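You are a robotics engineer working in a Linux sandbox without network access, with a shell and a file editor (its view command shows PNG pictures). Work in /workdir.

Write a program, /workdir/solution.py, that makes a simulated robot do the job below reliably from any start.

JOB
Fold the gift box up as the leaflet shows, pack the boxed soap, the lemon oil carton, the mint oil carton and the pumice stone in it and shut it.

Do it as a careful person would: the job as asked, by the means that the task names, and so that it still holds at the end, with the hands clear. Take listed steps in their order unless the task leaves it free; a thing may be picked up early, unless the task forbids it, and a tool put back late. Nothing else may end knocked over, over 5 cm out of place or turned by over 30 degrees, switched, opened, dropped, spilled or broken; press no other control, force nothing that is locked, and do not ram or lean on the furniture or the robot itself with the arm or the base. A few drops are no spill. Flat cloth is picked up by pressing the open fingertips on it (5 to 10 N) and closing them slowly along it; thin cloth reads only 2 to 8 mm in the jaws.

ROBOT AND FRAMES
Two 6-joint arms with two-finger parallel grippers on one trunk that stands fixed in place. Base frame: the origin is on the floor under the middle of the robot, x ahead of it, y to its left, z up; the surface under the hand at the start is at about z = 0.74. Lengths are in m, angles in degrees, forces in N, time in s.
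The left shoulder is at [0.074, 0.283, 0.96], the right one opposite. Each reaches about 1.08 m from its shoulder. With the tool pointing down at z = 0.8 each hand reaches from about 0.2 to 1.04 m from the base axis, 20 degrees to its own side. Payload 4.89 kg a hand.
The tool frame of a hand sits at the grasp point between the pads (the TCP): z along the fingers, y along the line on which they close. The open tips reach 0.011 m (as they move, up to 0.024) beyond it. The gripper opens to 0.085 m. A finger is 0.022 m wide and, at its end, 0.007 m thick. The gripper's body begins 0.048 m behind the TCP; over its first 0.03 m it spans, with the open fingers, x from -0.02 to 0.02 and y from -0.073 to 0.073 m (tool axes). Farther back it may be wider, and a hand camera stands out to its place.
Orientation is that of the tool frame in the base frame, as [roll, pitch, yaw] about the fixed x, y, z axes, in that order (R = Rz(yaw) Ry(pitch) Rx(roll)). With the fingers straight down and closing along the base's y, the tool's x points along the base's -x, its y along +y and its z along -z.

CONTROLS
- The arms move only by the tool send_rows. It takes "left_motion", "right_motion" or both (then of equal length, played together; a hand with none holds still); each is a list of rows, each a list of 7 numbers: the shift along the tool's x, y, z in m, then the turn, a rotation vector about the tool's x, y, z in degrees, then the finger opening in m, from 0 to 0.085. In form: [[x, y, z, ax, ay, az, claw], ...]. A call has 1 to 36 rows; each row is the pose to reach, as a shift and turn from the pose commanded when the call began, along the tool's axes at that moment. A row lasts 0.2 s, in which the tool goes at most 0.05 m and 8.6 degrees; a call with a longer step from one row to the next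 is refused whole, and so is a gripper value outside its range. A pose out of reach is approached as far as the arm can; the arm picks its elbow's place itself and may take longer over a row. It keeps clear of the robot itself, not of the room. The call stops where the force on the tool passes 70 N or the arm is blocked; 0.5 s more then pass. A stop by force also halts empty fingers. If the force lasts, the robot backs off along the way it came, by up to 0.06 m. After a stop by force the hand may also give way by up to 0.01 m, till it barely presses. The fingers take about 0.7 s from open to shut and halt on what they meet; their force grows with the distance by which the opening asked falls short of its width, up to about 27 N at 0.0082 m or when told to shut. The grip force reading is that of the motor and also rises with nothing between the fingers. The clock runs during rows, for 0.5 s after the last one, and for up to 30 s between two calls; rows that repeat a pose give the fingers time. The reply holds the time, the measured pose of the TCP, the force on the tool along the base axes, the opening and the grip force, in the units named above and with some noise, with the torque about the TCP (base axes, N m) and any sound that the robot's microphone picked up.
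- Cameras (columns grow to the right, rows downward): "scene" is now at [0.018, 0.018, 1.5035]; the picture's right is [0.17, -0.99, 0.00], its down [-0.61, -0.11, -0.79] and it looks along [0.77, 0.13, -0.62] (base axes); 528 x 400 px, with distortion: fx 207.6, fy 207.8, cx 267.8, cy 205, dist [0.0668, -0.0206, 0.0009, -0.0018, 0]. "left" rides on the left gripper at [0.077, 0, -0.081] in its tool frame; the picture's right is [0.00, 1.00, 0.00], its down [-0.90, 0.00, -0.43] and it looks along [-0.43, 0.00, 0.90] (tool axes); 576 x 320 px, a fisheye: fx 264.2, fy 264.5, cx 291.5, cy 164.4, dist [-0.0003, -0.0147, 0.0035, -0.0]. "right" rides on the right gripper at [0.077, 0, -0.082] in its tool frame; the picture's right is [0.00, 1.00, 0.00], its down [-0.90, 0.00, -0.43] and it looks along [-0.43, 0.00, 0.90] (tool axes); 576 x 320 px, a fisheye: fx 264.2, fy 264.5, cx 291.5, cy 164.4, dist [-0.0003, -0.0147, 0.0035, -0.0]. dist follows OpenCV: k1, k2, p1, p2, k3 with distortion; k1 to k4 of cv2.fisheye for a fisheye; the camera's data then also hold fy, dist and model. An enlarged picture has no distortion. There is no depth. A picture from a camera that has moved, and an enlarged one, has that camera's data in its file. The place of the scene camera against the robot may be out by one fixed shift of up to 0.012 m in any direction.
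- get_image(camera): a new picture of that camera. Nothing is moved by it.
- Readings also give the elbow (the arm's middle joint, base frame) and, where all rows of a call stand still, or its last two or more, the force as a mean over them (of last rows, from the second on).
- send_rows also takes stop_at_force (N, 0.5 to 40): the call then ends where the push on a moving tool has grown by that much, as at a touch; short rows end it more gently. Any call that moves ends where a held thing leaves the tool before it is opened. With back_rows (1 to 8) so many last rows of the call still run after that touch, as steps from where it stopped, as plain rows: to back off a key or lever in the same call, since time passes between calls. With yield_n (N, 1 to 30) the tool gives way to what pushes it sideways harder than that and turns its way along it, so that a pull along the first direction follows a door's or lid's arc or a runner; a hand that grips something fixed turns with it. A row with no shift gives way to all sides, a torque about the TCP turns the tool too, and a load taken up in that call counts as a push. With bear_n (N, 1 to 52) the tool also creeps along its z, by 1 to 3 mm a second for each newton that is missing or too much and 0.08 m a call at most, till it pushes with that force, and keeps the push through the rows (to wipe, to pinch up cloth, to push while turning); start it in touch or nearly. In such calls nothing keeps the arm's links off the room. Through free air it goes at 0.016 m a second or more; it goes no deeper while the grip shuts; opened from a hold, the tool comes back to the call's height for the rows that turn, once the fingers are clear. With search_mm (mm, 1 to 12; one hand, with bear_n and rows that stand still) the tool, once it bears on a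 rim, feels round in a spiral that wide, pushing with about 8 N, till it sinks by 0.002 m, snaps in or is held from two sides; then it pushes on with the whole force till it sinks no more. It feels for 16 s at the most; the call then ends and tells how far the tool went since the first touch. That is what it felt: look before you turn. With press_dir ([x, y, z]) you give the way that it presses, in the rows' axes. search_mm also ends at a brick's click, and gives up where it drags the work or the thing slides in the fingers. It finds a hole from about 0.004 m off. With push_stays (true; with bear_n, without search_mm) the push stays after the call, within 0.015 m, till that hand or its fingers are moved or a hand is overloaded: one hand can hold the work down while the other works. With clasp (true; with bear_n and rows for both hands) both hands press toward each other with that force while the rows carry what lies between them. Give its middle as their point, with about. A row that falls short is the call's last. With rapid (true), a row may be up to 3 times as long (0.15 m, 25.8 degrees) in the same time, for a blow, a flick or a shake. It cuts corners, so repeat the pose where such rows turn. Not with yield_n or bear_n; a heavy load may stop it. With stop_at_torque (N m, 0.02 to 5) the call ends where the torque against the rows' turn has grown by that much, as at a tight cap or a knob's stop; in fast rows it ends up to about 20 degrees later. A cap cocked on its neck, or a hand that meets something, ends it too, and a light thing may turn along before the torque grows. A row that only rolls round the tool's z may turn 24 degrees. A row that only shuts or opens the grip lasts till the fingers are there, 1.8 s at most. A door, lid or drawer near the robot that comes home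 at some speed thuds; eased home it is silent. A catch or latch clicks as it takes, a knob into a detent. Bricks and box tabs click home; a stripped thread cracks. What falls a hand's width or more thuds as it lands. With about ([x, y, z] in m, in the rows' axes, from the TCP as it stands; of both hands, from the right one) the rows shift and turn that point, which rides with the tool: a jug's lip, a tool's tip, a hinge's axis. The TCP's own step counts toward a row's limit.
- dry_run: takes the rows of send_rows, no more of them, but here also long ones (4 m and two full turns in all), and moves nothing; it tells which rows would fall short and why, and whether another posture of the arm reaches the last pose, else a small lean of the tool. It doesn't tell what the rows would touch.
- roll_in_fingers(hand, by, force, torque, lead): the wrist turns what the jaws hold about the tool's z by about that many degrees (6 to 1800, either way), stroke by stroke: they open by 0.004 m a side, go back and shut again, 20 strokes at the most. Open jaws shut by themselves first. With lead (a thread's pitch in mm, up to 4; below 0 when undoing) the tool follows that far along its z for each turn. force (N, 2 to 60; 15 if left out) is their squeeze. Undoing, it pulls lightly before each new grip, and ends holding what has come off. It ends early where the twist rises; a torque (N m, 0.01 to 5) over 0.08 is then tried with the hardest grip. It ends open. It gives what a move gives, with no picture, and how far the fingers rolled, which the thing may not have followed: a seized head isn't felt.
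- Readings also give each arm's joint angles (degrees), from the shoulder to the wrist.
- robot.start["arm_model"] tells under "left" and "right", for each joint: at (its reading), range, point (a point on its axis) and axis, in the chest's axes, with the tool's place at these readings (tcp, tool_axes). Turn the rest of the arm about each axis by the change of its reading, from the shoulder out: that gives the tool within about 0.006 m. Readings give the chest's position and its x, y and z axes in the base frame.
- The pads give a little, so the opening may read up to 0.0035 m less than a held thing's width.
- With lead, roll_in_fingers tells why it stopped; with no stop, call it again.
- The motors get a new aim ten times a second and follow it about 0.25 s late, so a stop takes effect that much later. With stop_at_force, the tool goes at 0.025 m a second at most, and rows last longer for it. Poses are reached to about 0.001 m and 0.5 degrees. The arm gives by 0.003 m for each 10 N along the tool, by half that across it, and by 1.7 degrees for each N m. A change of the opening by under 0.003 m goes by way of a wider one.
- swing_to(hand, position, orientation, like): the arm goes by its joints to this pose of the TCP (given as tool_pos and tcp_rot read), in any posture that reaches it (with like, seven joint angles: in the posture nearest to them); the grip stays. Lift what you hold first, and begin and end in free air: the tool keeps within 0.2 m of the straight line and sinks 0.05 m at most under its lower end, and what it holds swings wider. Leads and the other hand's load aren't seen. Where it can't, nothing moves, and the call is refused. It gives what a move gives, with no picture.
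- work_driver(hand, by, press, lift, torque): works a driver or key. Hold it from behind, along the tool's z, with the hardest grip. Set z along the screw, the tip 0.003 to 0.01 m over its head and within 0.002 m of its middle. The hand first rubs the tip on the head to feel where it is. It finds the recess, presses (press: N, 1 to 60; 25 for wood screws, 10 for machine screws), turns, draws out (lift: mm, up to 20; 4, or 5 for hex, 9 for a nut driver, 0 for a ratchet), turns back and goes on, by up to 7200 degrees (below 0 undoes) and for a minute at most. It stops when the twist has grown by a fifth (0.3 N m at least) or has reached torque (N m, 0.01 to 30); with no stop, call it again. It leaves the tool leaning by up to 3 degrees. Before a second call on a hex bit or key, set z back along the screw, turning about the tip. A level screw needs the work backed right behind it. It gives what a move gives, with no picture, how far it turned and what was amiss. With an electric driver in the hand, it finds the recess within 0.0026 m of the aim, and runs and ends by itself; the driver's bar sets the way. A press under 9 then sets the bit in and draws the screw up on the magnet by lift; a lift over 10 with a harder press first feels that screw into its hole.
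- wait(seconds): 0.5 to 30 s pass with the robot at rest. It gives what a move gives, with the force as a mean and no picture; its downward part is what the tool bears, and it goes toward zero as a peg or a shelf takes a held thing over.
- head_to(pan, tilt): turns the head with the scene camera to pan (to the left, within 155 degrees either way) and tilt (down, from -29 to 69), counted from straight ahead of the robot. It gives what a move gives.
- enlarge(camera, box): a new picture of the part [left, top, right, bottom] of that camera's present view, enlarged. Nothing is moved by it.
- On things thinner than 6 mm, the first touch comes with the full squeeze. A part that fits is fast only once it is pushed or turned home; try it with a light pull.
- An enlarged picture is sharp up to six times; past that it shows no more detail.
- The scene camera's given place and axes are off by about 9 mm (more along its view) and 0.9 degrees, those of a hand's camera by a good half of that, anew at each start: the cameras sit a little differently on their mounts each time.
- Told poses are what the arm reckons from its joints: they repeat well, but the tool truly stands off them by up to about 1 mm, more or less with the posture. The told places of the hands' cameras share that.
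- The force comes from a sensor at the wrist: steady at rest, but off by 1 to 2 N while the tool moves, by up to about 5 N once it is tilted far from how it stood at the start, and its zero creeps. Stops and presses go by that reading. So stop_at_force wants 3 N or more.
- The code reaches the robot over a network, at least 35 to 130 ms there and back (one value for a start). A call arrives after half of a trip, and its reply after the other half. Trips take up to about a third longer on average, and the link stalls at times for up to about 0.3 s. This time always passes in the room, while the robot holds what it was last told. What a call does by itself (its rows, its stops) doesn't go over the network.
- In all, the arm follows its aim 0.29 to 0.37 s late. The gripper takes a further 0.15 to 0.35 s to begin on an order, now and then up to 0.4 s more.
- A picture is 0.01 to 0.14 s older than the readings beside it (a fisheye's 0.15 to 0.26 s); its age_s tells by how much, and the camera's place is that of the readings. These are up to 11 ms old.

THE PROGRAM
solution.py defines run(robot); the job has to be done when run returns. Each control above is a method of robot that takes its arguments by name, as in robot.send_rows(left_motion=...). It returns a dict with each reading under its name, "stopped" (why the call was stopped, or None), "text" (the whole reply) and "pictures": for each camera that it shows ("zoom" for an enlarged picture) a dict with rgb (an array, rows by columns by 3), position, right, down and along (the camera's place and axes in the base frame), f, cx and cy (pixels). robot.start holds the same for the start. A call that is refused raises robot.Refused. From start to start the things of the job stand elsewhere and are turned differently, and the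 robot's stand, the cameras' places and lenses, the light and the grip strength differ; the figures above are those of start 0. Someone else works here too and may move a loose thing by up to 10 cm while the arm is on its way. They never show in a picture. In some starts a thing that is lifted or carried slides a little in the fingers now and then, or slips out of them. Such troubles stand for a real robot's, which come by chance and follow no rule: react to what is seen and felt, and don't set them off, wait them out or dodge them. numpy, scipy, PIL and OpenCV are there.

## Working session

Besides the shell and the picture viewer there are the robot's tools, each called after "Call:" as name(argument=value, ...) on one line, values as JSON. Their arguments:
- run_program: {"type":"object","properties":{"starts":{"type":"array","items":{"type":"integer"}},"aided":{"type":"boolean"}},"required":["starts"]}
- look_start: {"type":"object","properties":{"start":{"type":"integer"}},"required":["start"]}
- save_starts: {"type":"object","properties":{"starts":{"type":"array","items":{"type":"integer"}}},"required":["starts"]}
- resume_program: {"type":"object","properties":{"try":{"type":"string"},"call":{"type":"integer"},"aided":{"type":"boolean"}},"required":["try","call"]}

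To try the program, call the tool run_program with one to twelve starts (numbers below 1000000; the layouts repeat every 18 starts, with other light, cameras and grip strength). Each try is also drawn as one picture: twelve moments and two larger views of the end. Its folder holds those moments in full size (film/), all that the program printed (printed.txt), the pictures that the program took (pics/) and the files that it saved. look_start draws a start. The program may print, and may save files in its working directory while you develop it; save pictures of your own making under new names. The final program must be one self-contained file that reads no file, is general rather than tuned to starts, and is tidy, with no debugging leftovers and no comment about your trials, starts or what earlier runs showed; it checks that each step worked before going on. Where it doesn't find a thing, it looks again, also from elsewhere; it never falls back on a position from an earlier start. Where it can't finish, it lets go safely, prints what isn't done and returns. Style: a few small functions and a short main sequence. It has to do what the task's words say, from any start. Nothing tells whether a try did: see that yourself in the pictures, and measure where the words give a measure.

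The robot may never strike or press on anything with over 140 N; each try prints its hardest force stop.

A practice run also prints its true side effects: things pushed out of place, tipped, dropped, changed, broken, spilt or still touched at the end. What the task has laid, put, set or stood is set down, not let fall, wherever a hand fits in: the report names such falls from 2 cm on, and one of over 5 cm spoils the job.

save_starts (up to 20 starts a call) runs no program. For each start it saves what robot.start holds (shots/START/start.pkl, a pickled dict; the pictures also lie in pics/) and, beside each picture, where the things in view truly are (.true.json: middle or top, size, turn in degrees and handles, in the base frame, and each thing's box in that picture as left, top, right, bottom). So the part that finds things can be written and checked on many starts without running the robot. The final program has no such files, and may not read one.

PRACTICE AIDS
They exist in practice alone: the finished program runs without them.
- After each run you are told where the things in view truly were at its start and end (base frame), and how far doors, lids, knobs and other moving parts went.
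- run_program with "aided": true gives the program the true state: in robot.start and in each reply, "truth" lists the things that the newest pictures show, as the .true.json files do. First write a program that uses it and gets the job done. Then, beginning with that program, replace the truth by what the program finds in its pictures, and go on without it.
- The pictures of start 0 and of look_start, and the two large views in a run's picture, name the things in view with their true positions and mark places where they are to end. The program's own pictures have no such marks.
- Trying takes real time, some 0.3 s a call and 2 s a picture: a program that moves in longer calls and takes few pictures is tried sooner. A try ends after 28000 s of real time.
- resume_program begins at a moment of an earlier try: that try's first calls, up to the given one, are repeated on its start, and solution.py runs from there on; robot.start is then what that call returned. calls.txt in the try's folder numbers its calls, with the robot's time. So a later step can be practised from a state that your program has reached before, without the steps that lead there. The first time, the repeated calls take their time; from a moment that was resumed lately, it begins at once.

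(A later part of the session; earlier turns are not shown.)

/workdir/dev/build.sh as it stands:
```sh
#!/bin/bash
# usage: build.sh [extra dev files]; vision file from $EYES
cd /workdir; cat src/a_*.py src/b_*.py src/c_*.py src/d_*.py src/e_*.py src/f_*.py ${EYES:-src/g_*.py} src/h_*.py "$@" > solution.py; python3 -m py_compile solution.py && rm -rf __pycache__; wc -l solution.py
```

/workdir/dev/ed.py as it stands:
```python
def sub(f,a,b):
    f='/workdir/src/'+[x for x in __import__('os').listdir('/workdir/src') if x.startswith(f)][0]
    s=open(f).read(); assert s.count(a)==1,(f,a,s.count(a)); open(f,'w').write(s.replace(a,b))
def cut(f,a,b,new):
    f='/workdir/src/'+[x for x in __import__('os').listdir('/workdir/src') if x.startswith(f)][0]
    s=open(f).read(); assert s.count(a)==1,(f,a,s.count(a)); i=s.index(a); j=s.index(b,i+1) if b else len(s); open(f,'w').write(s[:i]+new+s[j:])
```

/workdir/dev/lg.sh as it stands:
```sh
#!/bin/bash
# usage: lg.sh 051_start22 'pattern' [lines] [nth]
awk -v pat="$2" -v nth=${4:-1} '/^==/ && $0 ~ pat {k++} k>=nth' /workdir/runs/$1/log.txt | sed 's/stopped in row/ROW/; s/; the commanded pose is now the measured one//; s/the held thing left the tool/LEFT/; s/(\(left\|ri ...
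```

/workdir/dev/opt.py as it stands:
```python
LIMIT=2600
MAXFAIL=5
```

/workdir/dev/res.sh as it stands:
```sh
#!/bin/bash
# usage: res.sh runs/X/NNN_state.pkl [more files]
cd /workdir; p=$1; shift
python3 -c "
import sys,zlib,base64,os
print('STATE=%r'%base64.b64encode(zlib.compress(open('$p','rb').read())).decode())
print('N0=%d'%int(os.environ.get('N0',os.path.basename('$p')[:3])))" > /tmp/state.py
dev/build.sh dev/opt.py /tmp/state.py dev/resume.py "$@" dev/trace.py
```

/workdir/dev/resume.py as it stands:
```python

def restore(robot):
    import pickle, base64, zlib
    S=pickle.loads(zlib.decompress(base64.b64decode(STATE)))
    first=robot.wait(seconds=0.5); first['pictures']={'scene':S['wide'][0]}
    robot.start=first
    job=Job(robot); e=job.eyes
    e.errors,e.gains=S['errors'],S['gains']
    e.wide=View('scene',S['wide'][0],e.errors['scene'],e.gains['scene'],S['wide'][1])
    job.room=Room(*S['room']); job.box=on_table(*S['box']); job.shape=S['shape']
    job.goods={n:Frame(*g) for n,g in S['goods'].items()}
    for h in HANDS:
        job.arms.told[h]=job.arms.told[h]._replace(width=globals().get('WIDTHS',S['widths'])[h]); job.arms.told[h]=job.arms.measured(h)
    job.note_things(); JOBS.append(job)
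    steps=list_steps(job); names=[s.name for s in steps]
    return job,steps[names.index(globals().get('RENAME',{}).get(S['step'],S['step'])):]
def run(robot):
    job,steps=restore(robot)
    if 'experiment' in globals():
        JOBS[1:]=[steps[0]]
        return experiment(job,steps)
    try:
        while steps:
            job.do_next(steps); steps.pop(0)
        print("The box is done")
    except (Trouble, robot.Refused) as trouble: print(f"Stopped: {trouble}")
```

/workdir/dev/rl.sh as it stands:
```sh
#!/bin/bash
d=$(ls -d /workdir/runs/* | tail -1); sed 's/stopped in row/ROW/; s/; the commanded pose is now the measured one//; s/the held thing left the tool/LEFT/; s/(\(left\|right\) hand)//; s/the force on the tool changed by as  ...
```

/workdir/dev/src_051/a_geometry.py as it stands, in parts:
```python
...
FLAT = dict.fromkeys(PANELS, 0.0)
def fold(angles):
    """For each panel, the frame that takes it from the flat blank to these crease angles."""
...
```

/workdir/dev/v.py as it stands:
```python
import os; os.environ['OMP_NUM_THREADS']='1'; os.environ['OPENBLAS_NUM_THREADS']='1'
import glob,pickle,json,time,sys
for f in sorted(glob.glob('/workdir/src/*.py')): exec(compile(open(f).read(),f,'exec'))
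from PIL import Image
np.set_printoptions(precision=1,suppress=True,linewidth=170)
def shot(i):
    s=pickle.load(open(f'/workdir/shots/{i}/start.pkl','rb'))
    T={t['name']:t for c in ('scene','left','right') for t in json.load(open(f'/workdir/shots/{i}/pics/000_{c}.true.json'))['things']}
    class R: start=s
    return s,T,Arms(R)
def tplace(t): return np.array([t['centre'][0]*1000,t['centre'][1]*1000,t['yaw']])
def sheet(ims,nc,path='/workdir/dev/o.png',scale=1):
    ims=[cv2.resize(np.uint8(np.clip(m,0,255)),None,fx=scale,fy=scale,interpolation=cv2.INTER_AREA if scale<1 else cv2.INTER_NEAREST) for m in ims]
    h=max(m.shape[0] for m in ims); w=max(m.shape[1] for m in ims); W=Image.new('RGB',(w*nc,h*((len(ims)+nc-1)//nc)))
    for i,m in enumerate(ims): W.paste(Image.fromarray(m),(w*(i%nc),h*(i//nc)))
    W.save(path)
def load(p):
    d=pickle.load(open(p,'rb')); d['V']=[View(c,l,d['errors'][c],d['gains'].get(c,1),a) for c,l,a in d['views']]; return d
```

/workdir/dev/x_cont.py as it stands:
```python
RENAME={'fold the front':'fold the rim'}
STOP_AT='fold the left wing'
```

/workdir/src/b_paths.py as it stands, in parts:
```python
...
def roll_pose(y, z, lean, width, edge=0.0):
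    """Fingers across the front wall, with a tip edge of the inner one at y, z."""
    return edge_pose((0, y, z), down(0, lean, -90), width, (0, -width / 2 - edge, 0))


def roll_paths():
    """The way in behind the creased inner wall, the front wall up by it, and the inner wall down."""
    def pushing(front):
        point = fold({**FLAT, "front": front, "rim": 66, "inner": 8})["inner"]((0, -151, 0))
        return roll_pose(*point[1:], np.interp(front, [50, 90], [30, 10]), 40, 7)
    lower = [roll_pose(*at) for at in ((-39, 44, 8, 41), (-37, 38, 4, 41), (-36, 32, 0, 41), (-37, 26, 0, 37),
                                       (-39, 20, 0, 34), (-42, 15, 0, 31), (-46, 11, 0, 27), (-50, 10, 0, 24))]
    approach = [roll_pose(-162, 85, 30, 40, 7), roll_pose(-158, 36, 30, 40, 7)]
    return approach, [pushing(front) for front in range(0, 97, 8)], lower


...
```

```bash
cd /workdir; dev/rl.sh 1 170
```

```text
== #124 real 3 cpu 1 fold the rim 12 right 0 -14.0 -91.8 to 90 lean 58
#125 356s n25 l -13.0 -19.2 65.4 w0.0 F -0.3 1.3 -0.3   rim=-0
  confirmed err 2.3 -0.3 0.4
#127 360s n10 l -14.1 -91.5 18.3 w0.0 F 0.3 1.7 -0.5   rim=-0
#128 362s n5 l -14.1 -91.5 11.7 w0.0 F -0.2 0.4 17.3   rim=-0
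#129 367s n21 r 1.2 -184.6 86.2 w41.2 F 0.3 -0.6 -0.2   rim=-0
#130 369s n4 r 1.1 -184.8 6.8 w41.2 F 0.3 -0.3 -0.1   rim=-0
#131 370s n4 r 1.4 -184.3 -2.9 w41.2 F 0.1 -0.3 0.1   rim=0
#132 371s n1 r 0.9 -184.2 0.5 w41.2 F 0.5 -1.1 -0.5   rim=0
#133 374s n11 r 1.4 -176.7 0.5 w41.2 F 0.3 -0.9 -0.9 ROW 8 : TOUCH =0
#134 377s n10 r -0.7 -174.2 5.5 w41.2 F 0.9 -7.6 -0.5   rim=6
#135 380s n11 r -0.9 -146.2 30.1 w41.2 F -0.7 -5.2 -0.5   rim=48
#136 382s n9 r -0.8 -103.5 31.1 w41.2 F -1.1 -4.8 -0.3   rim=114
#137 385s n8 r -0.5 -155.3 83.6 w41.2 F -0.8 -1.3 -1.5   rim=57
#138 390s n24 r 314.7 -31.0 259.0 w85.3 F -0.1 -1.5 -0.4   rim=57
#139 396s n26 l -290.4 -128.9 249.4 w85.3 F 0.0 0.1 -0.4   rim=57
  look #142 at 681.3 203.9 -74.5 err 1.3 -0.1 -0.5 fit 0.95 rim=59/57 ls=84/83 lfe=84/85 lbe=84/83 rs=83/82 rfe=84/84 rbe=84/85
== #142 real 95 cpu 3 raise the front wall and roll it in 24 right 0 4.1 24.9 to 120 lean 42
#143 402s n17 l -25.7 76.4 80.6 w0.0 F -0.1 1.2 -0.7   ls=83 rs=82
  confirmed err 1.3 -0.1 -0.5
#145 406s n10 l 3.3 25.9 16.0 w0.0 F 0.5 1.2 -0.3   fro=0 rim=57 ls=83 rs=82
#146 408s n5 l 3.4 26.2 9.5 w0.0 F -1.0 -2.1 15.2   fro=0 rim=57 ls=83 rs=82
#147 412s n14 r -0.7 -190.4 81.4 w40.5 F -1.3 -1.4 -0.2   fro=0 rim=57 inn=1 ls=83 rs=82
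#148 413s n3 r -0.1 -181.4 22.9 w40.5 F -0.8 -1.0 -0.4   fro=0 rim=57 inn=1 ls=83 rs=82
#149 420s n29 r 0.1 -57.9 48.0 w40.5 F -0.3 -0.8 -0.3   fro=-0 rim=60 inn=0 ls=83 rs=82
#150 425s n23 r -0.2 -61.3 11.2 w23.7 F 0.1 -0.0 -0.5   fro=-0 rim=58 inn=0 ls=83 rs=82
#151 427s n4 r 0.2 -62.8 11.5 w0.0 F 0.2 -0.7 -0.6   fro=-0 rim=58 inn=0 ls=83 rs=82
#152 429s n5 r -0.3 -67.3 7.3 w0.0 F -0.1 -0.4 -0.4   fro=-0 rim=58 inn=0 ls=83 rs=82
#153 431s n5 r -0.3 -67.7 7.7 w30.8 F -0.2 -0.3 -0.6   fro=-0 rim=58 inn=0 ls=83 rs=82
#154 434s n8 r 0.4 -68.1 53.2 w0.0 F -0.2 -0.3 0.0   fro=-0 rim=58 inn=0 ls=83 rs=82
#155 438s n15 r 0.0 -67.6 1.9 w0.0 F 1.1 -2.8 8.8   fro=0 rim=58 inn=0 ls=83 rs=82
#156 440s n6 r 0.2 -67.3 92.0 w0.0 F 0.3 -0.6 -0.6   fro=0 rim=58 inn=0 ls=83 rs=82
#157 444s n13 r 314.3 -31.7 256.6 w85.3 F -0.5 -1.7 0.1   fro=-0 rim=58 ls=83 rs=82
#158 448s n18 l -290.4 -126.1 248.4 w85.3 F -0.1 0.4 0.0   fro=0 rim=58 inn=0 ls=83 rs=82
  look #161 at 682.9 205.7 -74.5 err 1.9 -0.3 -0.5 fit 0.94 rim=60/58 ls=84/83 lfe=84/85 lbe=84/83 rs=83/82 rfe=84/84 rbe=84/85
== #161 real 205 cpu 4 raise the front wall and roll it in 24 right 0 4.1 24.9 to 120 lean 42
#162 453s n17 l -25.1 74.9 79.9 w0.0 F -0.4 0.5 -0.7   ls=83 rs=82
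  confirmed err 1.9 -0.3 -0.5
#164 457s n10 l 3.7 25.3 16.6 w0.0 F 0.1 1.6 -0.3   fro=0 rim=58 ls=83 rs=82
#165 459s n5 l 3.9 25.5 9.6 w0.0 F -0.8 -2.5 15.9   fro=0 rim=58 ls=83 rs=82
#166 462s n14 r -0.0 -191.6 81.0 w41.2 F -0.9 -1.6 -0.5   fro=0 rim=58 inn=0 ls=83 rs=82
#167 464s n3 r 0.1 -181.3 22.2 w41.2 F -0.5 -0.7 -0.2   fro=0 rim=58 inn=0 ls=83 rs=82
#168 470s n29 r -0.1 -58.8 47.4 w41.6 F -0.2 -2.9 0.3   fro=8 rim=117 inn=7 ls=83 rs=82
#169 476s n23 r -0.3 -61.8 13.1 w24.8 F 0.6 -0.1 5.2   fro=-0 rim=157 inn=10 ls=83 rs=82
#170 478s n4 r -0.8 -64.0 12.2 w0.0 F 0.4 -3.0 4.2   fro=3 rim=157 inn=12 ls=83 rs=82
#171 480s n5 r -0.3 -66.2 10.2 w0.0 F 0.0 3.1 8.1   fro=-0 rim=156 inn=16 ls=83 rs=82
#172 483s n5 r -0.3 -66.3 12.0 w30.8 F 0.8 0.8 2.8   fro=-0 rim=156 inn=8 ls=81 rs=80
#173 486s n8 r -0.4 -68.4 52.2 w0.0 F 0.1 0.2 0.2   fro=1 rim=93 inn=3 ls=81 rs=80
#174 490s n15 r 0.2 -67.9 1.9 w0.0 F 1.9 -2.8 9.0   fro=1 rim=93 inn=3 ls=81 rs=80
#175 492s n6 r -0.9 -67.8 92.0 w0.0 F 0.7 0.1 -0.4   fro=1 rim=93 inn=3 ls=81 rs=80
#176 495s n13 r 314.8 -32.1 256.9 w85.3 F 0.7 -1.9 -0.3   fro=1 inn=3 ls=81 rs=80
#177 500s n19 l -288.3 -126.4 250.0 w84.8 F -0.1 0.7 0.3   fro=1 rim=93 inn=3 ls=81 rs=80
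  look #180 at 686.9 207.6 -74.5 err 1.9 -0.4 0.5 fit 0.78 rim=55/93 ls=81/81 lfe=84/85 lbe=84/83 rs=81/80 rfe=84/85 rbe=84/84
== #180 real 316 cpu 6 raise the front wall and roll it in 24 right 0 4.1 24.9 to 120 lean 42
#181 507s n18 l -26.5 75.0 80.0 w0.0 F -0.5 1.4 -0.9   ls=81 rs=80
  confirmed err 1.9 -0.4 0.5
#183 511s n10 l 3.9 24.7 15.6 w0.0 F -0.3 0.5 -1.2   fro=1 inn=3 ls=81 rs=80
#184 513s n5 l 3.8 24.7 9.6 w0.0 F -1.1 -2.5 15.9   fro=1 inn=3 ls=81 rs=80
#185 516s n14 r 0.2 -191.7 80.8 w40.5 F -0.7 -0.8 -0.4   fro=1 rim=93 inn=3 ls=81 rs=80
#186 518s n3 r 0.1 -181.4 21.8 w40.5 F -0.3 -0.7 -0.9   fro=1 rim=93 inn=3 ls=81 rs=80
#187 524s n29 r 0.4 -58.0 47.5 w40.5 F 0.2 -0.8 0.0   fro=1 rim=93 inn=3 ls=81 rs=80
#188 530s n23 r 0.3 -62.5 10.6 w23.7 F 0.1 0.8 -0.8   fro=1 rim=93 inn=3 ls=81 rs=80
#189 531s n4 r 0.1 -62.7 10.9 w0.0 F 0.2 0.3 -0.4   fro=1 rim=93 inn=3 ls=81 rs=80
#190 533s n5 r 0.4 -67.7 6.8 w0.0 F 0.1 -0.0 -0.5   fro=1 rim=93 inn=3 ls=81 rs=80
#191 535s n5 r 0.3 -68.0 6.0 w30.8 F 0.1 0.3 0.0   fro=1 rim=93 inn=3 ls=81 rs=80
#192 539s n8 r 0.3 -68.6 52.6 w0.0 F 0.2 0.4 -0.2   fro=1 rim=93 inn=3 ls=81 rs=80
#193 543s n15 r 0.5 -68.3 1.8 w0.0 F 1.3 -3.3 8.9   fro=1 rim=93 inn=3 ls=81 rs=80
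#194 545s n6 r -0.5 -67.5 92.2 w0.0 F 0.2 -0.3 -0.8   fro=1 rim=93 inn=3 ls=81 rs=80
#195 548s n13 r 314.4 -31.2 257.0 w85.3 F -0.6 -1.6 0.0   fro=1 inn=3 ls=81 rs=80
#196 553s n19 l -288.9 -126.2 249.3 w84.8 F 0.1 0.8 -0.6   fro=1 rim=93 inn=3 ls=81 rs=80
  look #199 at 690.4 210.8 -74.6 err 2.4 -0.2 0.4 fit 0.84 rim=53/93 ls=81/81 lfe=84/85 lbe=84/83 rs=81/80 rfe=84/84 rbe=84/84
== #199 real 427 cpu 7 raise the front wall and roll it in 24 right 0 4.1 24.9 to 120 lean 42
#200 558s n18 l -26.0 76.1 80.1 w0.0 F 0.0 0.9 -0.8   ls=81 rs=80
  confirmed err 2.4 -0.2 0.4
#202 563s n10 l 3.7 24.8 15.9 w0.0 F 0.1 1.5 -1.2   fro=1 inn=3 ls=81 rs=80
#203 564s n5 l 3.6 25.0 9.6 w0.0 F -0.9 -2.3 15.8   fro=1 inn=3 ls=81 rs=80
#204 568s n14 r 0.0 -191.2 80.8 w40.5 F -0.8 -1.7 0.0   fro=1 rim=93 inn=3 ls=81 rs=80
#205 569s n3 r 0.2 -181.4 21.5 w40.5 F -0.9 -1.0 -0.2   fro=1 rim=93 inn=3 ls=81 rs=80
#206 576s n29 r 0.2 -58.3 47.8 w40.5 F 0.1 -1.0 -0.2   fro=1 rim=93 inn=3 ls=81 rs=80
#207 581s n23 r -1.2 -61.8 11.3 w23.7 F 0.6 0.0 0.1   fro=1 rim=93 inn=3 ls=81 rs=80
#208 583s n4 r -0.3 -62.8 11.0 w0.0 F 0.2 -0.1 -0.1   fro=1 rim=93 inn=3 ls=81 rs=80
#209 585s n5 r -0.4 -67.7 6.7 w0.0 F -0.5 -0.6 -0.2   fro=1 rim=93 inn=3 ls=81 rs=80
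#210 587s n5 r -0.4 -68.2 7.1 w30.8 F -0.0 -0.4 -0.3   fro=1 rim=93 inn=3 ls=81 rs=80
#211 590s n8 r -0.5 -68.1 52.6 w0.0 F 0.4 -0.2 -0.4   fro=1 rim=93 inn=3 ls=81 rs=80
#212 594s n15 r -0.8 -67.9 2.0 w0.0 F 1.5 -2.9 8.9   fro=1 rim=93 inn=3 ls=81 rs=80
#213 596s n6 r 0.4 -67.7 92.1 w0.0 F 0.3 -0.9 -0.8   fro=1 rim=93 inn=3 ls=81 rs=80
#214 599s n13 r 314.8 -28.1 256.3 w85.3 F -0.3 -1.8 -0.7   fro=1 inn=3 ls=81 rs=80
#215 604s n19 l -288.3 -129.2 248.2 w84.8 F -0.2 -0.0 -0.5   fro=1 rim=93 inn=3 ls=81 rs=80
  look #218 at 693.1 213.2 -74.8 err 2.1 0.2 0.2 fit 0.85 rim=50/93 ls=81/81 lfe=84/85 lbe=84/83 rs=81/80 rfe=84/84 rbe=84/84
!! Stopped: could not raise the front wall and roll it in
```

```bash
cd /workdir; grep -n "def roll_pose" -A32 dev/src_051/b_paths.py; grep -n "def roll_in" -A26 dev/src_051/e_actions.py; grep -n '"front"' dev/src_051/f_steps.py; dev/lg.sh 051_start26 'fold the front' 36
```

```text
74:def roll_pose(y, z, lean, width, edge=0.0):
75-    """Fingers across the front wall, with a tip edge of the inner one at y, z."""
76-    return edge_pose((0, y, z), down(0, lean, -90), width, (0, -width / 2 - edge, 0))
77-
78-
79-def roll_paths():
80-    """The way in behind the slanting front wall, the wall up and over, and the inner wall down."""
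81-    rise = [roll_pose(-73.1 - 80 * cos(angle), 1.4 + 80 * sin(angle), 30, 40, 7)
82-            for angle in (28, 35, 45, 55, 65, 75, 85, 92)]
83-    over = [roll_pose(-71.6 + np.interp(angle, [45, 80], [2, -2]) + 39 * sin(angle) - 1.4 * cos(angle),
84-                      44.4 + 39 * cos(angle) + 1.4 * sin(angle), np.interp(angle, [15, 80], [30, 10]), 40, 7)
85-            for angle in (15, 30, 45, 60, 70, 80)]
86-    lower = [roll_pose(*at) for at in ((-39, 44, 8, 41), (-37, 38, 4, 41), (-36, 32, 0, 41), (-37, 26, 0, 37),
87-                                       (-39, 20, 0, 34), (-42, 15, 0, 31), (-46, 11, 0, 27), (-50, 10, 0, 24))]
88-    return [roll_pose(-168, 85, 30, 40, 7), roll_pose(-165, 38, 30, 40, 7)], rise, over, lower
89-
90-
91-def uncurl_paths():
92-    """For a front wall that has sprung back half rolled: the fingers straddle it and set it upright."""
93-    def outer_at(y, z, lean=30, width=61):
94-        return edge_pose((0, y, z), down(0, lean, -90), width, (0, width / 2, 0))
95-    rise = [outer_at(-73.5 - 30 * cos(angle), 30 * sin(angle)) for angle in (45, 60, 75, 90)]
96-    return [outer_at(-135, 80), outer_at(-112, 18)], rise, [outer_at(-73.5, 33, 22, 48), outer_at(-73.5, 37, 12, 41)]
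97-
98-
99-def lid_frames(back, lid, flap=0.0):
100-    frames = fold({**FLAT, "back": back, "lid": lid, "flap": flap})
101-    return frames["lid"], frames["flap"]
102-
103-
104-def wing_grip(s, back, width=0.0):
105-    """Pinching a lid wing while the back wall stands at this angle."""
106-    return lid_frames(back, 0)[0](pose((88.5 * s, 194.5, 15.4), down(90, 45), width))
83:def roll_in(job, hand, _):
84-    """Rolls the inner wall over the ears and presses its tabs home."""
85-    approach, rise, over, lower = roll_paths()
86-    if job.shape["rim"] > 20:
87-        approach, rise, over = uncurl_paths()
88-    hand.travel(approach[0])
89-    hand.fly(approach[1:])
90-    hand.go(rise, 8)
91-    hand.go(over + [at for at in lower for _ in range(2)], 4)
92-    if not pinch_walls(hand):
93-        hand.grip(30)
94-        hand.fly(uncurl_paths()[2][::-1] + uncurl_paths()[1][::-1], 8)
95-        raise Trouble("the inner wall stuck")
96-    stroke_down(job, hand)
97-    hand.grip(30)
98-    over_rim = pose((0, -68, 52), down(0))
99-    hand.fly([opened(raised(over_rim, 15), 30)] + [raised(over_rim, 15)] * 4 + [over_rim])
100-    hand.press(-Z, 20, 3)
101-    hand.fly([raised(over_rim, 50)])
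102-
103-
104-def raise_back(job, hand, _):
105-    """Swings the back wall up by one of the lid's wings."""
106-    s = (-1, 1)[hand.way // 2]
107-    hand.travel(backed(wing_grip(s, 0, 30), 60))
108-    hand.fly([wing_grip(s, 0, 30)])
109-    if hand.grip(0) < 0.8:
48:    for (s, side), (t, end) in itertools.product(((1, "right"), (-1, "left")), ((-1, "front"), (1, "back"))):
53:    add_crease("front", 92, 92, 0, 45, 30)
56:        {"front": 89, "rim": 86, "inner": 93, "left side": 89, "right side": 89},
57:        both_ways([approach[0], rise[-1], over[-1], lower[2], lower[-1]]), FLOOR_SPOTS, {"front": 90, "rim": 80})
== #119 real 764 cpu 61 fold the front 30 right 0 -4.9 -8.4 to 60 lean 28
#120 369s n13 l 15.9 27.7 91.6 w0.0 F 0.1 0.0 -1.9   fro=0
  confirmed err -1.6 1.6 -0.7
#122 373s n10 l -5.1 -8.4 13.9 w0.0 F -0.8 -0.2 -1.0   fro=0
#123 375s n5 l -4.8 -8.3 7.0 w0.0 F -4.8 -0.3 15.2   fro=0
#124 378s n9 r 0.2 -184.4 85.1 w41.1 F -0.5 -0.2 0.6   fro=0
#125 379s n4 r 0.9 -184.4 6.4 w41.1 F -0.7 -0.1 0.6   fro=0
#126 381s n4 r 0.9 -184.9 0.0 w41.1 F -0.6 -0.2 0.5 ROW 4 : the force on the tool changed by as much as was asked; the commanded pose now l  fro=0
#127 382s n1 r 0.4 -184.0 0.7 w41.1 F -0.3 -0.2 0.4   fro=0
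#128 384s n11 r 0.3 -176.8 0.4 w41.4 F -0.4 -1.1 0.7 ROW 8 : the force on the tool changed by as much as was asked; the commanded pose now l  fro=-0
#129 387s n10 r 0.8 -174.6 5.1 w41.1 F -0.9 -10.4 0.3   fro=4
#130 390s n11 r 0.9 -142.7 42.0 w41.4 F -0.1 -4.8 0.6   fro=31
#131 392s n7 r 0.1 -80.7 77.3 w41.4 F -1.1 -3.5 0.7   fro=86
#132 394s n8 r -0.0 -128.6 107.0 w41.1 F -0.7 -1.3 0.3   fro=41
#133 397s n10 r 44.7 -314.6 258.6 w85.1 F -0.5 -0.8 0.4   fro=41
#134 402s n14 l -190.2 250.7 250.2 w85.1 F -0.4 -0.5 -0.1   fro=41
  look #137 at 699.6 180.5 -0.6 err -1.4 1.5 -0.6 fit 0.96 fro=42/41 ls=84/82 lfe=84/86 lbe=84/82 rs=82/82 rfe=84/83 rbe=90/85
== #137 real 835 cpu 62 roll the inner wall in 24 right 1 -4.1 24.9 to 60 lean 42
#138 408s n16 l 25.0 74.7 79.9 w0.0 F -1.1 0.1 -2.5   fro=41 ls=82 rs=82
  confirmed err -1.4 1.5 -0.6
#140 412s n10 l -4.1 25.5 16.1 w0.0 F -1.0 0.1 -2.0   fro=41 rim=1 ls=82 rs=82
#141 414s n5 l -4.8 25.3 9.4 w0.0 F -4.8 -0.6 15.1   fro=41 rim=1 ls=82 rs=82
#142 419s n20 r 0.3 -196.6 81.6 w40.7 F -0.7 -2.3 1.2   fro=41 rim=1 inn=1 ls=82 rs=82
#143 420s n3 r -0.7 -188.5 24.3 w40.7 F -0.5 -2.3 0.9   fro=41 rim=1 inn=1 ls=82 rs=82
#144 424s n17 r 0.1 -94.1 67.8 w40.3 F 0.0 -3.9 0.5   fro=89 rim=5 inn=4 ls=82 rs=81
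#145 432s n36 r 0.9 -60.2 15.6 w28.5 F -0.8 -3.2 8.6   fro=91 rim=98 inn=48 ls=91 rs=90
#146 434s n2 r -0.2 -61.7 11.3 w25.9 F -1.7 -3.1 2.2 ROW 2 : LEFT  fro=89 rim=97 inn=56 ls=90 rs=90
#147 436s n1 r -0.1 -61.9 10.9 w25.5 F -2.9 -3.5 4.5   fro=89 rim=97 inn=56 ls=90 rs=90
#148 438s n4 r 0.4 -63.5 11.4 w21.5 F -3.5 -5.0 3.2   fro=89 rim=92 inn=68 ls=89 rs=89
#149 439s n4 r 0.5 -64.2 11.0 w20.4 F 0.6 -2.8 -2.9   fro=89 rim=87 inn=74 ls=89 rs=89
#150 441s n4 r 0.5 -65.4 14.0 w17.8 F 1.6 -1.6 -5.4   fro=88 rim=81 inn=85 ls=88 rs=88
#151 443s n4 r 0.3 -66.1 16.0 w15.5 F 2.5 -0.5 -6.6   fro=89 rim=76 inn=94 ls=88 rs=88
#152 445s n4 r 0.6 -68.9 17.3 w9.6 F 0.1 -2.6 -8.5   fro=90 rim=71 inn=109 ls=88 rs=88
#153 447s n2 r 0.5 -69.2 15.0 w9.2 F 1.3 -0.8 -6.3   fro=90 rim=72 inn=108 ls=88 rs=88
#154 450s n13 r 0.5 -68.9 11.7 w9.2 F -8.1 -13.6 24.2   fro=90 rim=73 inn=107 ls=88 rs=88
#155 453s n5 r 1.3 -68.8 11.3 w17.0 F -1.1 -0.6 0.6   fro=90 rim=76 inn=103 ls=88 rs=88
```

```bash
cd /workdir; python3 - <<'E'
exec(open('/workdir/dev/ed.py').read())
cut('b','    def pushing(front):','    lower = [','''    def pushing(front, rim=78, inner=11):
        point = fold({**FLAT, "front": front, "rim": rim, "inner": inner})["inner"]((0, -151, 0))
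        return roll_pose(*point[1:], np.interp(front, [50, 90], [30, 10]), np.interp(front, [32, 64], [0, 40]), 7)
    rise = [pushing(0, 45, 0), pushing(0, 66, 5), pushing(3)] + [pushing(front) for front in range(8, 89, 8)]
''')
cut('b','    approach = [roll_pose(-162','\n\ndef uncurl','''    return [roll_pose(-162, 85, 30, 0, 7), roll_pose(-158, 28, 30, 0, 7)], rise, lower
''')
E
sed -n '/^def roll_paths/,/^def uncurl/p' src/b_paths.py; python3 - <<'E'
exec(open('/workdir/dev/v.py').read())
a,r,l=roll_paths()
for p in a+r+l[:2]: print(p.tip,p.width)
E
sed -i "s/^STOP_AT=.*/STOP_AT='fold the left wing'; MAXFAIL=0/" dev/x_cont.py; N0=141 dev/res.sh runs/055_start31/142_state.pkl dev/x_cont.py; sed -n 138,146p runs/055_start31/calls.txt | cut -c1-120
```

```text
def roll_paths():
    """The way in behind the creased inner wall, the front wall up by it, and the inner wall down."""
    def pushing(front, rim=78, inner=11):
        point = fold({**FLAT, "front": front, "rim": rim, "inner": inner})["inner"]((0, -151, 0))
        return roll_pose(*point[1:], np.interp(front, [50, 90], [30, 10]), np.interp(front, [32, 64], [0, 40]), 7)
    rise = [pushing(0, 45, 0), pushing(0, 66, 5), pushing(3)] + [pushing(front) for front in range(8, 89, 8)]
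    lower = [roll_pose(*at) for at in ((-39, 44, 8, 41), (-37, 38, 4, 41), (-36, 32, 0, 41), (-37, 26, 0, 37),
                                       (-39, 20, 0, 34), (-42, 15, 0, 31), (-46, 11, 0, 27), (-50, 10, 0, 24))]
    return [roll_pose(-162, 85, 30, 0, 7), roll_pose(-158, 28, 30, 0, 7)], rise, lower


def uncurl_paths():
[   0.  -168.1   81.5] 0
[   0.  -164.1   24.5] 0
[   0.  -147.4   22.6] 0.0
[   0.  -134.3   31.6] 0.0
[   0.  -121.9   36.4] 0.0
[   0.  -118.4   40.2] 0.0
[   0.  -112.1   45.4] 0.0
[   0.  -105.2   49.8] 0.0
[  0.  -97.7  53.1] 0.0
[  0.  -94.1  52.8] 10.0
[  0.  -90.3  51.5] 20.0
[  0. -87.  50.] 30.0
[  0.  -84.2  48.2] 40.0
[  0.  -77.   47.7] 40.0
[  0.  -70.   46.2] 40.0
[  0.  -63.5  43.7] 40.0
[  0.  -59.3  41.1] 41
[  0.  -57.5  36.6] 41
1814 solution.py
138 390.2 s send_rows
139 396.2 s send_rows
140 396.2 s get_image
141 396.3 s get_image
142 396.4 s enlarge
143 401.7 s send_rows
144 401.8 s enlarge
145 405.7 s send_rows
146 407.5 s send_rows
```

```bash
cd /workdir; dev/res.sh runs/051_start31/123_state.pkl dev/x_cont.py
```

```text
1814 solution.py
```

Call:
resume_program(try="051_start31", call=123, aided=true)

```text
start 31: the program ran to its end; ended at 450 s after 38 calls; force stops 0; side effects: none; picture: runs/056_start31/film.png
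truly, at the start (base frame, m): gift box middle [0.739, 0.205, 0.741], turned -79.0 degrees; boxed soap middle [0.951, -0.003, 0.762], turned -88.0 degrees; gift box inside top [0.74, 0.205, 0.743], turned -79.0 degrees; lemon oil carton middle [0.837, 0.001, 0.764], turned -8.0 degrees; mint oil carton middle [0.833, -0.094, 0.764], turned 3.0 degrees; pumice stone middle [0.948, -0.113, 0.76], turned -12.0 degrees; gift box left side middle [0.717, 0.316, 0.741], turned to 0.0 degrees (shut 90.0, open 0.0); gift box left front ear middle [0.624, 0.298, 0.741], turned to -0.0 degrees (shut 90.0, open 0.0); gift box left back ear middle [0.808, 0.333, 0.741], turned to 0.0 degrees (shut 90.0, open 0.0); gift box front wall middle [0.647, 0.187, 0.741], turned to -0.0 degrees (shut 90.0, open 0.0); gift box wall top middle [0.623, 0.183, 0.741], turned to -0.0 degrees (shut 90.0, open 0.0); gift box back wall middle [0.83, 0.222, 0.741], turned to -0.0 degrees (shut 90.0, open 0.0); gift box inner wall middle [0.599, 0.178, 0.741], turned to -0.0 degrees (shut 90.0, open 0.0); gift box left lid wing middle [0.9, 0.341, 0.741], turned to 0.0 degrees (shut 90.0, open 0.0); gift box lid middle [0.917, 0.239, 0.741], turned to -0.0 degrees (shut 90.0, open 0.0); gift box right side middle [0.76, 0.094, 0.741], turned to 0.0 degrees (shut 90.0, open 0.0)
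truly, at the end (base frame, m): gift box middle [0.683, 0.207, 0.742], turned -74.0 degrees; boxed soap middle [0.951, -0.003, 0.762], turned -88.0 degrees; gift box inside top [0.684, 0.207, 0.743], turned -74.0 degrees; lemon oil carton middle [0.837, 0.001, 0.764], turned -8.0 degrees; mint oil carton middle [0.833, -0.094, 0.764], turned 3.0 degrees; pumice stone middle [0.948, -0.113, 0.76], turned -12.0 degrees; goods board middle [0.89, -0.051, 0.744], turned -92.0 degrees; gift box left front ear middle [0.596, 0.253, 0.767], turned to 85.0 degrees (shut 90.0, open 0.0); gift box right side middle [0.709, 0.115, 0.763], turned to 80.7 degrees (shut 90.0, open 0.0); gift box left side middle [0.656, 0.298, 0.763], turned to 81.2 degrees (shut 90.0, open 0.0); gift box right front ear middle [0.633, 0.122, 0.767], turned to 84.6 degrees (shut 90.0, open 0.0); gift box right back ear middle [0.77, 0.158, 0.767], turned to 84.6 degrees (shut 90.0, open 0.0); gift box inner wall middle [0.575, 0.176, 0.77], turned to 1.4 degrees (shut 90.0, open 0.0); gift box left back ear middle [0.732, 0.295, 0.766], turned to 82.9 degrees (shut 90.0, open 0.0); gift box wall top middle [0.573, 0.175, 0.746], turned to 93.1 degrees (shut 90.0, open 0.0); gift box front wall middle [0.593, 0.181, 0.742], turned to 0.9 degrees (shut 90.0, open 0.0)
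truly, parts that move: gift box left side turns from 90 (shut) to 0 (open) degrees: 0 at the start, 0 to 83.5 on the way, 81.2 at the end; gift box left front ear turns from 90 (shut) to 0 (open) degrees: -0 at the start, -0 to 108.8 on the way, 85 at the end; gift box left back ear turns from 90 (shut) to 0 (open) degrees: 0 at the start, 0 to 83 on the way, 82.9 at the end; gift box front wall turns from 90 (shut) to 0 (open) degrees: -0 at the start, -0 to 8.9 on the way, 0.9 at the end; gift box wall top turns from 90 (shut) to 0 (open) degrees: -0 at the start, -0 to 157.3 on the way, 93.1 at the end; gift box back wall turns from 90 (shut) to 0 (open) degrees: -0 at the start, -0.5 to 0.1 on the way, 0.1 at the end; gift box inner wall turns from 90 (shut) to 0 (open) degrees: -0 at the start, -0.4 to 14.3 on the way, 1.4 at the end; gift box left lid wing turns from 90 (shut) to 0 (open) degrees: 0 at the start, 0 to 0 on the way, 0 at the end
last: raise the front wall and roll it in real 181
```

```bash
cd /workdir; dev/rl.sh 18 170
```

```text
== #142 real 91 cpu 3 raise the front wall and roll it in 24 right 0 4.1 24.9 to 120 lean 42
#143 402s n17 l -25.3 76.6 82.7 w0.0 F 0.4 1.3 -0.7   ls=83 rs=82
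  confirmed err 1.0 -0.4 -0.0
#145 406s n10 l 4.2 26.5 16.4 w0.0 F -0.1 1.3 -0.5   fro=0 rim=57 ls=83 rs=82
#146 408s n5 l 4.0 26.4 9.5 w0.0 F -0.8 -2.3 14.9   fro=0 rim=57 ls=83 rs=82
#147 412s n13 r 0.1 -173.9 91.8 w0.0 F -0.8 -1.2 -0.6   fro=0 rim=57 inn=1 ls=83 rs=82
#148 415s n3 r 0.4 -163.8 23.8 w0.0 F -1.0 -1.2 -0.6   fro=0 rim=57 inn=1 ls=83 rs=82
#149 420s n25 r 0.3 -64.3 41.9 w41.6 F -0.9 -3.0 0.2   fro=9 rim=118 inn=7 ls=83 rs=82
#150 426s n23 r 0.0 -61.0 13.5 w23.9 F -0.1 0.8 3.3   fro=-0 rim=157 inn=11 ls=83 rs=82
#151 428s n4 r -0.6 -63.3 12.3 w0.0 F -0.0 -2.6 2.8   fro=3 rim=157 inn=12 ls=83 rs=82
#152 430s n5 r -0.1 -65.8 10.6 w0.0 F -0.4 3.0 7.4   fro=-0 rim=157 inn=14 ls=83 rs=82
#153 433s n5 r 0.0 -65.4 12.2 w31.2 F 0.2 0.9 2.7   fro=-0 rim=157 inn=6 ls=81 rs=81
#154 436s n8 r 0.1 -68.0 53.1 w0.0 F -0.1 -0.3 -0.5   fro=1 rim=93 inn=1 ls=81 rs=81
#155 440s n15 r 0.2 -67.4 1.8 w0.0 F 1.2 -2.5 8.9   fro=1 rim=93 inn=1 ls=81 rs=81
#156 442s n6 r 0.7 -68.6 91.8 w0.0 F -0.2 0.2 -0.9   fro=1 rim=93 inn=1 ls=81 rs=81
#157 445s n13 r 314.4 -33.7 255.4 w85.3 F -0.2 -2.1 -0.3   fro=1 inn=1 ls=81 rs=81
#158 450s n18 l -290.3 -123.6 249.3 w85.3 F 0.6 0.7 0.0   fro=1 rim=93 inn=1 ls=81 rs=81
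  look #161 at 684.8 206.7 -74.0 err 1.8 -0.3 -0.0 fit 0.77 rim=55/93 ls=81/81 lfe=84/85 lbe=84/83 rs=81/81 rfe=84/85 rbe=84/85
== #161 real 181 cpu 4 raise the front wall and roll it in 24 right 0 4.1 24.9 to 120 lean 42
TOO MANY FAILS
```

```bash
cd /workdir; for s in 18 20 21 22 23 24 25 26 27 29 30 31; do echo "-- $s: $(grep -B1 '^==.*roll the inner' runs/051_start$s/log.txt | head -1 | sed 's/.*err/err/' | cut -c1-120)"; dev/lg.sh 051_start$s 'roll the inner' 10 | grep -E ' n17 | n36 ' | cut -c1-120; done; sed -n '/^def rise/p' dev/x_roll.py; cat dev/x_roll.py | head -40
```

```text
-- 18: err -1.0 2.7 -0.3 fit 0.91 fro=43/41 ls=84/82 lfe=84/84 lbe=84/84 rs=81/83 rfe=87/86 rbe=87/83
#145 439s n17 r -0.0 -95.0 68.1 w40.3 F 1.3 -2.5 -0.9   fro=89 rim=5 inn=4 ls=82 rs=83
#146 447s n36 r 1.1 -60.5 13.9 w28.8 F -0.5 -4.1 5.5   fro=90 rim=96 inn=51 ls=90 rs=90
-- 20: err -1.6 0.7 0.0 fit 0.94 fro=42/41 ls=82/82 lfe=87/86 lbe=87/86 rs=84/83 rfe=84/84 rbe=87/85
#146 444s n17 r 0.7 -93.6 67.7 w40.7 F -1.3 -1.9 -1.6   fro=89 rim=4 inn=4 ls=82 rs=82
#147 453s n36 r 1.7 -59.3 16.2 w28.8 F 1.4 -1.8 6.0   fro=91 rim=98 inn=47 ls=90 rs=90
-- 21: err 4.3 -0.7 -0.3 fit 0.90 fro=41/40 ls=82/83 lfe=87/86 lbe=87/82 rs=81/84 rfe=81/86 rbe=87/83
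#175 458s n17 r -0.1 -93.7 68.5 w41.3 F -0.3 -1.0 0.9   fro=90 rim=5 inn=4 ls=83 rs=83
#176 466s n36 r 0.0 -60.5 16.8 w28.8 F -0.8 -6.1 10.7   fro=91 rim=61 inn=86 ls=87 rs=87
-- 22: err -0.2 2.7 -0.6 fit 0.93 fro=42/41 ls=82/82 lfe=84/86 lbe=84/83 rs=82/83 rfe=84/86 rbe=87/84
#164 483s n17 r 0.6 -94.7 67.8 w40.8 F -0.6 -2.6 -0.7   fro=90 rim=5 inn=4 ls=82 rs=83
#165 491s n36 r 1.3 -61.0 17.1 w29.3 F 1.6 -8.2 8.8   fro=91 rim=97 inn=47 ls=90 rs=90
-- 23: err -1.3 2.4 -0.1 fit 0.94 fro=43/41 ls=83/83 lfe=84/86 lbe=84/84 rs=82/83 rfe=84/85 rbe=84/82
#145 428s n17 r 0.4 -93.8 67.3 w40.7 F 0.9 -3.3 -0.8   fro=90 rim=5 inn=4 ls=83 rs=82
#146 436s n36 r -0.2 -60.1 14.7 w29.2 F 1.2 -6.5 0.2 ROW 36 : LEFT  fro=90 rim=98 inn=48 ls=91 rs=90
-- 24: err 1.6 1.6 -0.3 fit 0.87 fro=43/41 ls=83/82 lfe=84/84 lbe=84/83 rs=83/82 rfe=87/86 rbe=87/86
#180 506s n17 r 0.3 -94.1 68.3 w40.9 F -0.1 -0.9 -0.2   fro=89 rim=4 inn=4 ls=81 rs=82
#181 514s n36 r 1.4 -60.3 18.0 w26.8 F -0.3 -5.2 11.0   fro=91 rim=98 inn=48 ls=90 rs=90
-- 25: err -0.1 2.3 -0.6 fit 0.89 fro=44/41 ls=84/84 lfe=84/85 lbe=87/85 rs=85/82 rfe=84/85 rbe=87/84
#144 410s n17 r -0.0 -93.9 67.4 w40.9 F 0.2 -1.3 0.9   fro=90 rim=5 inn=4 ls=83 rs=82
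#145 419s n36 r 1.8 -61.4 16.2 w27.5 F 1.4 -5.0 9.5   fro=91 rim=98 inn=49 ls=91 rs=91
-- 26: err -1.4 1.5 -0.6 fit 0.96 fro=42/41 ls=84/82 lfe=84/86 lbe=84/82 rs=82/82 rfe=84/83 rbe=90/85
#144 424s n17 r 0.1 -94.1 67.8 w40.3 F 0.0 -3.9 0.5   fro=89 rim=5 inn=4 ls=82 rs=81
#145 432s n36 r 0.9 -60.2 15.6 w28.5 F -0.8 -3.2 8.6   fro=91 rim=98 inn=48 ls=91 rs=90
-- 27: err 1.2 1.7 -0.2 fit 0.92 fro=42/41 ls=85/83 lfe=87/87 lbe=87/84 rs=82/82 rfe=84/85 rbe=87/84
#236 578s n17 r -0.5 -197.8 81.5 w40.5 F 0.7 -1.0 1.7   fro=41 rim=1 inn=1 ls=83 rs=82
#238 584s n17 r 0.1 -93.9 67.3 w40.5 F -0.4 -2.3 0.5   fro=89 rim=5 inn=4 ls=83 rs=81
#239 592s n36 r 0.4 -61.1 15.4 w28.0 F 0.3 2.8 0.0 ROW 36 : LEFT  fro=89 rim=97 inn=51 ls=90 rs=90
-- 29: err 0.1 0.4 0.3 fit 0.96 fro=41/40 ls=83/82 lfe=84/84 lbe=87/85 rs=88/82 rfe=81/84 rbe=90/86
#135 359s n17 l 0.1 -93.7 68.2 w41.2 F -0.3 -3.0 -1.4   fro=88 rim=5 inn=4 ls=82 rs=82
#136 367s n36 l -0.3 -58.1 15.4 w28.3 F -0.4 1.1 0.4 ROW 36 : LEFT  fro=90 rim=98 inn=49 ls=90 rs=90
-- 30: err -2.1 2.0 -0.3 fit 0.93 fro=42/41 ls=82/82 lfe=87/87 lbe=84/85 rs=82/82 rfe=84/84 rbe=84/84
#146 438s n17 r -0.0 -93.4 67.8 w40.8 F 2.2 -2.0 -3.6   fro=90 rim=5 inn=4 ls=82 rs=81
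#147 446s n36 r 0.8 -60.4 16.6 w28.4 F 0.6 -2.9 7.1   fro=91 rim=99 inn=46 ls=92 rs=92
-- 31: err 2.8 0.1 -0.5 fit 0.92 fro=42/41 ls=84/83 lfe=84/85 lbe=84/83 rs=83/82 rfe=84/85 rbe=84/85
#142 401s n17 l -24.9 75.7 81.1 w0.0 F 0.6 1.3 -0.3   fro=41 ls=83 rs=82
#148 416s n17 r -0.2 -94.3 68.0 w40.7 F -0.3 -2.8 -1.3   fro=89 rim=5 inn=4 ls=83 rs=82
#149 425s n36 r -0.6 -60.3 14.8 w27.6 F 0.6 -3.8 5.0   fro=90 rim=52 inn=98 ls=86 rs=86
WIDTHS={'left':85,'right':85}
def experiment(job,steps):
    step=steps[0]; choice=job.room.choose(step,job.box)
    hand=Hand(job.arms,choice.hand,job.box,choice.lead); helper=Hand(job.arms,other(choice.hand),job.box)
    pin(job,helper,pick(step.helpers,(choice.helper,0)),22)
    hand=hand.within(on_table(0,DY,0))
    approach,rise,over,lower=roll_paths()
    hand.travel(approach[0]); hand.fly(approach[1:]); hand.go(rise,8)
    for at in over: hand.go([at],4); P('       pin',helper.force().round(1),helper.where().tip.round(1))
    return
    for i in range(0,8,2): hand.go([at for at in lower[i:i+2] for _ in range(2)],4)
    pinch_walls(hand); hand.grip(30)
    over_rim = pose((0, -68, 52), down(0))
    hand.fly([opened(raised(over_rim, 15), 30)] + [raised(over_rim, 15)] * 4 + [over_rim]); hand.press(-Z, 20, 3)
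DY=0
BOXLOG=1
```

```bash
cd /workdir; ls -d runs/05[2-3]*; for d in runs/05[2-3]*; do echo "== $d"; sed 's/stopped in row/ROW/; s/; the commanded pose is now the measured one//; s/the held thing left the tool/LEFT/; s/(\(left\|right\) hand)//; s/^     //' $d/log.txt | cut -c1-150 | tail -22; done
```

```text
runs/052_start31
runs/053_start31
== runs/052_start31
#159 432s n6 r -0.2 -53.9 30.3 w42.4 F -0.0 -0.5 5.6   fro=106 rim=34 inn=12 ls=66 rs=67
#160 434s n6 r -0.2 -54.9 29.1 w39.6 F 1.3 0.4 22.7   fro=101 rim=41 inn=13 ls=66 rs=66
#161 436s n5 r -0.2 -61.1 21.3 w41.2 F 1.7 -2.9 19.3   fro=89 rim=61 inn=14 ls=74 rs=74
#162 438s n4 r -0.0 -61.5 20.7 w41.2 F -0.0 -2.0 17.4   fro=89 rim=62 inn=14 ls=74 rs=74
#163 439s n4 r -0.3 -62.3 20.5 w40.7 F 0.1 1.4 10.0   fro=87 rim=63 inn=14 ls=74 rs=74
#164 441s n4 r -0.2 -63.6 20.5 w40.7 F 0.3 2.5 5.6   fro=85 rim=65 inn=14 ls=75 rs=74
#165 442s n4 r 0.1 -66.1 21.3 w40.5 F -0.9 2.1 0.5   fro=82 rim=67 inn=13 ls=75 rs=74
#166 444s n4 r -0.3 -67.5 23.5 w39.2 F 0.9 1.7 0.3   fro=81 rim=67 inn=11 ls=75 rs=74
#167 446s n7 r -0.2 -61.6 21.8 w40.5 F 3.3 -2.5 19.1   fro=88 rim=64 inn=9 ls=77 rs=76
#168 448s n4 r -0.4 -62.6 21.5 w40.5 F 2.0 0.5 13.7   fro=87 rim=66 inn=9 ls=77 rs=76
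#169 449s n4 r -0.6 -64.5 21.4 w40.5 F 0.7 1.8 7.4   fro=84 rim=68 inn=10 ls=77 rs=76
#170 451s n4 r -0.4 -65.8 21.3 w40.5 F -0.5 2.2 1.3   fro=82 rim=69 inn=10 ls=77 rs=77
#171 452s n4 r -0.3 -67.7 23.5 w39.2 F -0.8 1.4 -0.0   fro=81 rim=70 inn=9 ls=77 rs=77
#172 455s n7 r -0.5 -61.5 21.7 w40.5 F 3.0 -2.6 18.8   fro=88 rim=65 inn=8 ls=78 rs=78
#173 456s n4 r -0.5 -62.9 21.7 w40.5 F 1.4 0.1 13.0   fro=87 rim=67 inn=8 ls=78 rs=78
#174 458s n4 r -0.5 -64.4 21.4 w40.5 F 0.5 1.2 7.5   fro=85 rim=68 inn=9 ls=78 rs=78
#175 459s n4 r -0.3 -66.3 21.4 w40.0 F -0.9 2.3 1.0   fro=82 rim=70 inn=10 ls=79 rs=78
#176 461s n4 r -0.2 -67.5 23.3 w39.2 F -0.7 0.9 -0.3   fro=81 rim=70 inn=9 ls=79 rs=78
#177 467s n5 r -0.3 -67.4 23.5 w39.2 F 0.2 0.6 0.1   fro=81 rim=70 inn=9 ls=79 rs=78
#178 468s n8 r -0.2 -67.1 44.8 w33.6 F -0.3 -0.4 5.2 ROW 3 : LEFT  fro=90 rim=52 inn=6 ls=80 rs=80
#179 470s n6 r -0.3 -68.2 52.8 w0.0 F 0.7 -1.0 8.9   fro=88 rim=55 inn=3 ls=80 rs=80
#180 474s n15 r -0.5 -66.4 45.1 w0.0 F 1.0 0.1 16.9   fro=88 rim=90 inn=3 ls=89 rs=89
== runs/053_start31
  confirmed err 2.8 0.1 -0.5
#145 407s n10 l 3.8 23.9 15.9 w0.0 F -0.3 1.2 -0.6   fro=41 rim=1 ls=83 rs=82 box -0.7 -2.8 0.0
#146 408s n5 l 3.7 24.1 9.8 w0.0 F -1.0 -2.4 15.3   fro=41 rim=1 ls=83 rs=82 box -0.7 -2.8 0.0
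#147 412s n14 r -0.1 -198.0 82.9 w41.2 F -0.9 -0.9 -0.8   fro=41 rim=1 inn=1 ls=83 rs=82 box -0.4 -1.8 0.0
#148 414s n3 r 0.1 -187.9 24.4 w41.2 F -0.8 -0.9 -0.5   fro=41 rim=1 inn=1 ls=83 rs=82 box -0.4 -1.8 0.0
#149 417s n16 r -0.8 -94.7 51.5 w40.7 F -1.1 -3.2 0.3   fro=91 rim=5 inn=3 ls=82 rs=82 box -0.4 -1.8 0.0
#150 419s n2 r -0.8 -91.1 51.4 w40.7 F -2.1 -5.0 1.0   fro=91 rim=8 inn=6 ls=82 rs=81 box -0.4 -1.8 0.0
  pin [-1.2 -2.5 20.8] [ 3.8 24.3  9.8]
#151 420s n2 r -0.4 -86.6 53.3 w41.2 F -0.4 -4.6 2.4   fro=92 rim=12 inn=8 ls=82 rs=81 box -0.4 -1.8 0.0
  pin [-0.9 -2.4 20.8] [ 3.8 24.5  9.7]
#152 421s n2 r -0.7 -83.5 54.0 w41.6 F -0.3 -4.7 5.9   fro=93 rim=15 inn=11 ls=82 rs=81 box -0.4 -1.8 0.0
  pin [-0.7 -2.2 20.6] [ 3.8 24.6  9.7]
#153 422s n2 r -0.3 -79.8 53.5 w42.0 F -2.0 -4.1 6.3   fro=93 rim=24 inn=12 ls=82 rs=81 box -0.4 -1.8 0.0
  pin [-0.4 -1.8 20.4] [ 3.8 24.6  9.7]
#154 423s n2 r -0.8 -77.8 51.7 w42.8 F 0.7 -2.5 6.4   fro=93 rim=30 inn=11 ls=82 rs=81 box -0.4 -1.8 0.0
  pin [ 0.5 -1.4 22.6] [ 3.7 24.6  9.7]
#155 424s n2 r -1.0 -77.4 45.5 w44.0 F -0.2 -2.9 4.8   fro=93 rim=26 inn=8 ls=82 rs=81 box -0.4 -1.8 0.0
  pin [ 0.5 -1.5 22.2] [ 3.7 24.6  9.7]
#156 426s n1 r -0.4 -76.7 42.5 w44.4 F 0.4 -2.4 6.4   fro=92 rim=25 inn=7 ls=82 rs=81 box -0.4 -1.8 0.0
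  pin [ 0.1 -1.6 22.5] [ 3.8 24.7  9.7]
#157 427s n2 r -0.5 -74.1 42.3 w43.5 F -0.5 -6.7 0.2   fro=94 rim=26 inn=7 ls=81 rs=81 box -0.4 -1.8 0.0
  pin [ 0.8 -1.5 22.5] [ 3.8 24.7  9.3]
```

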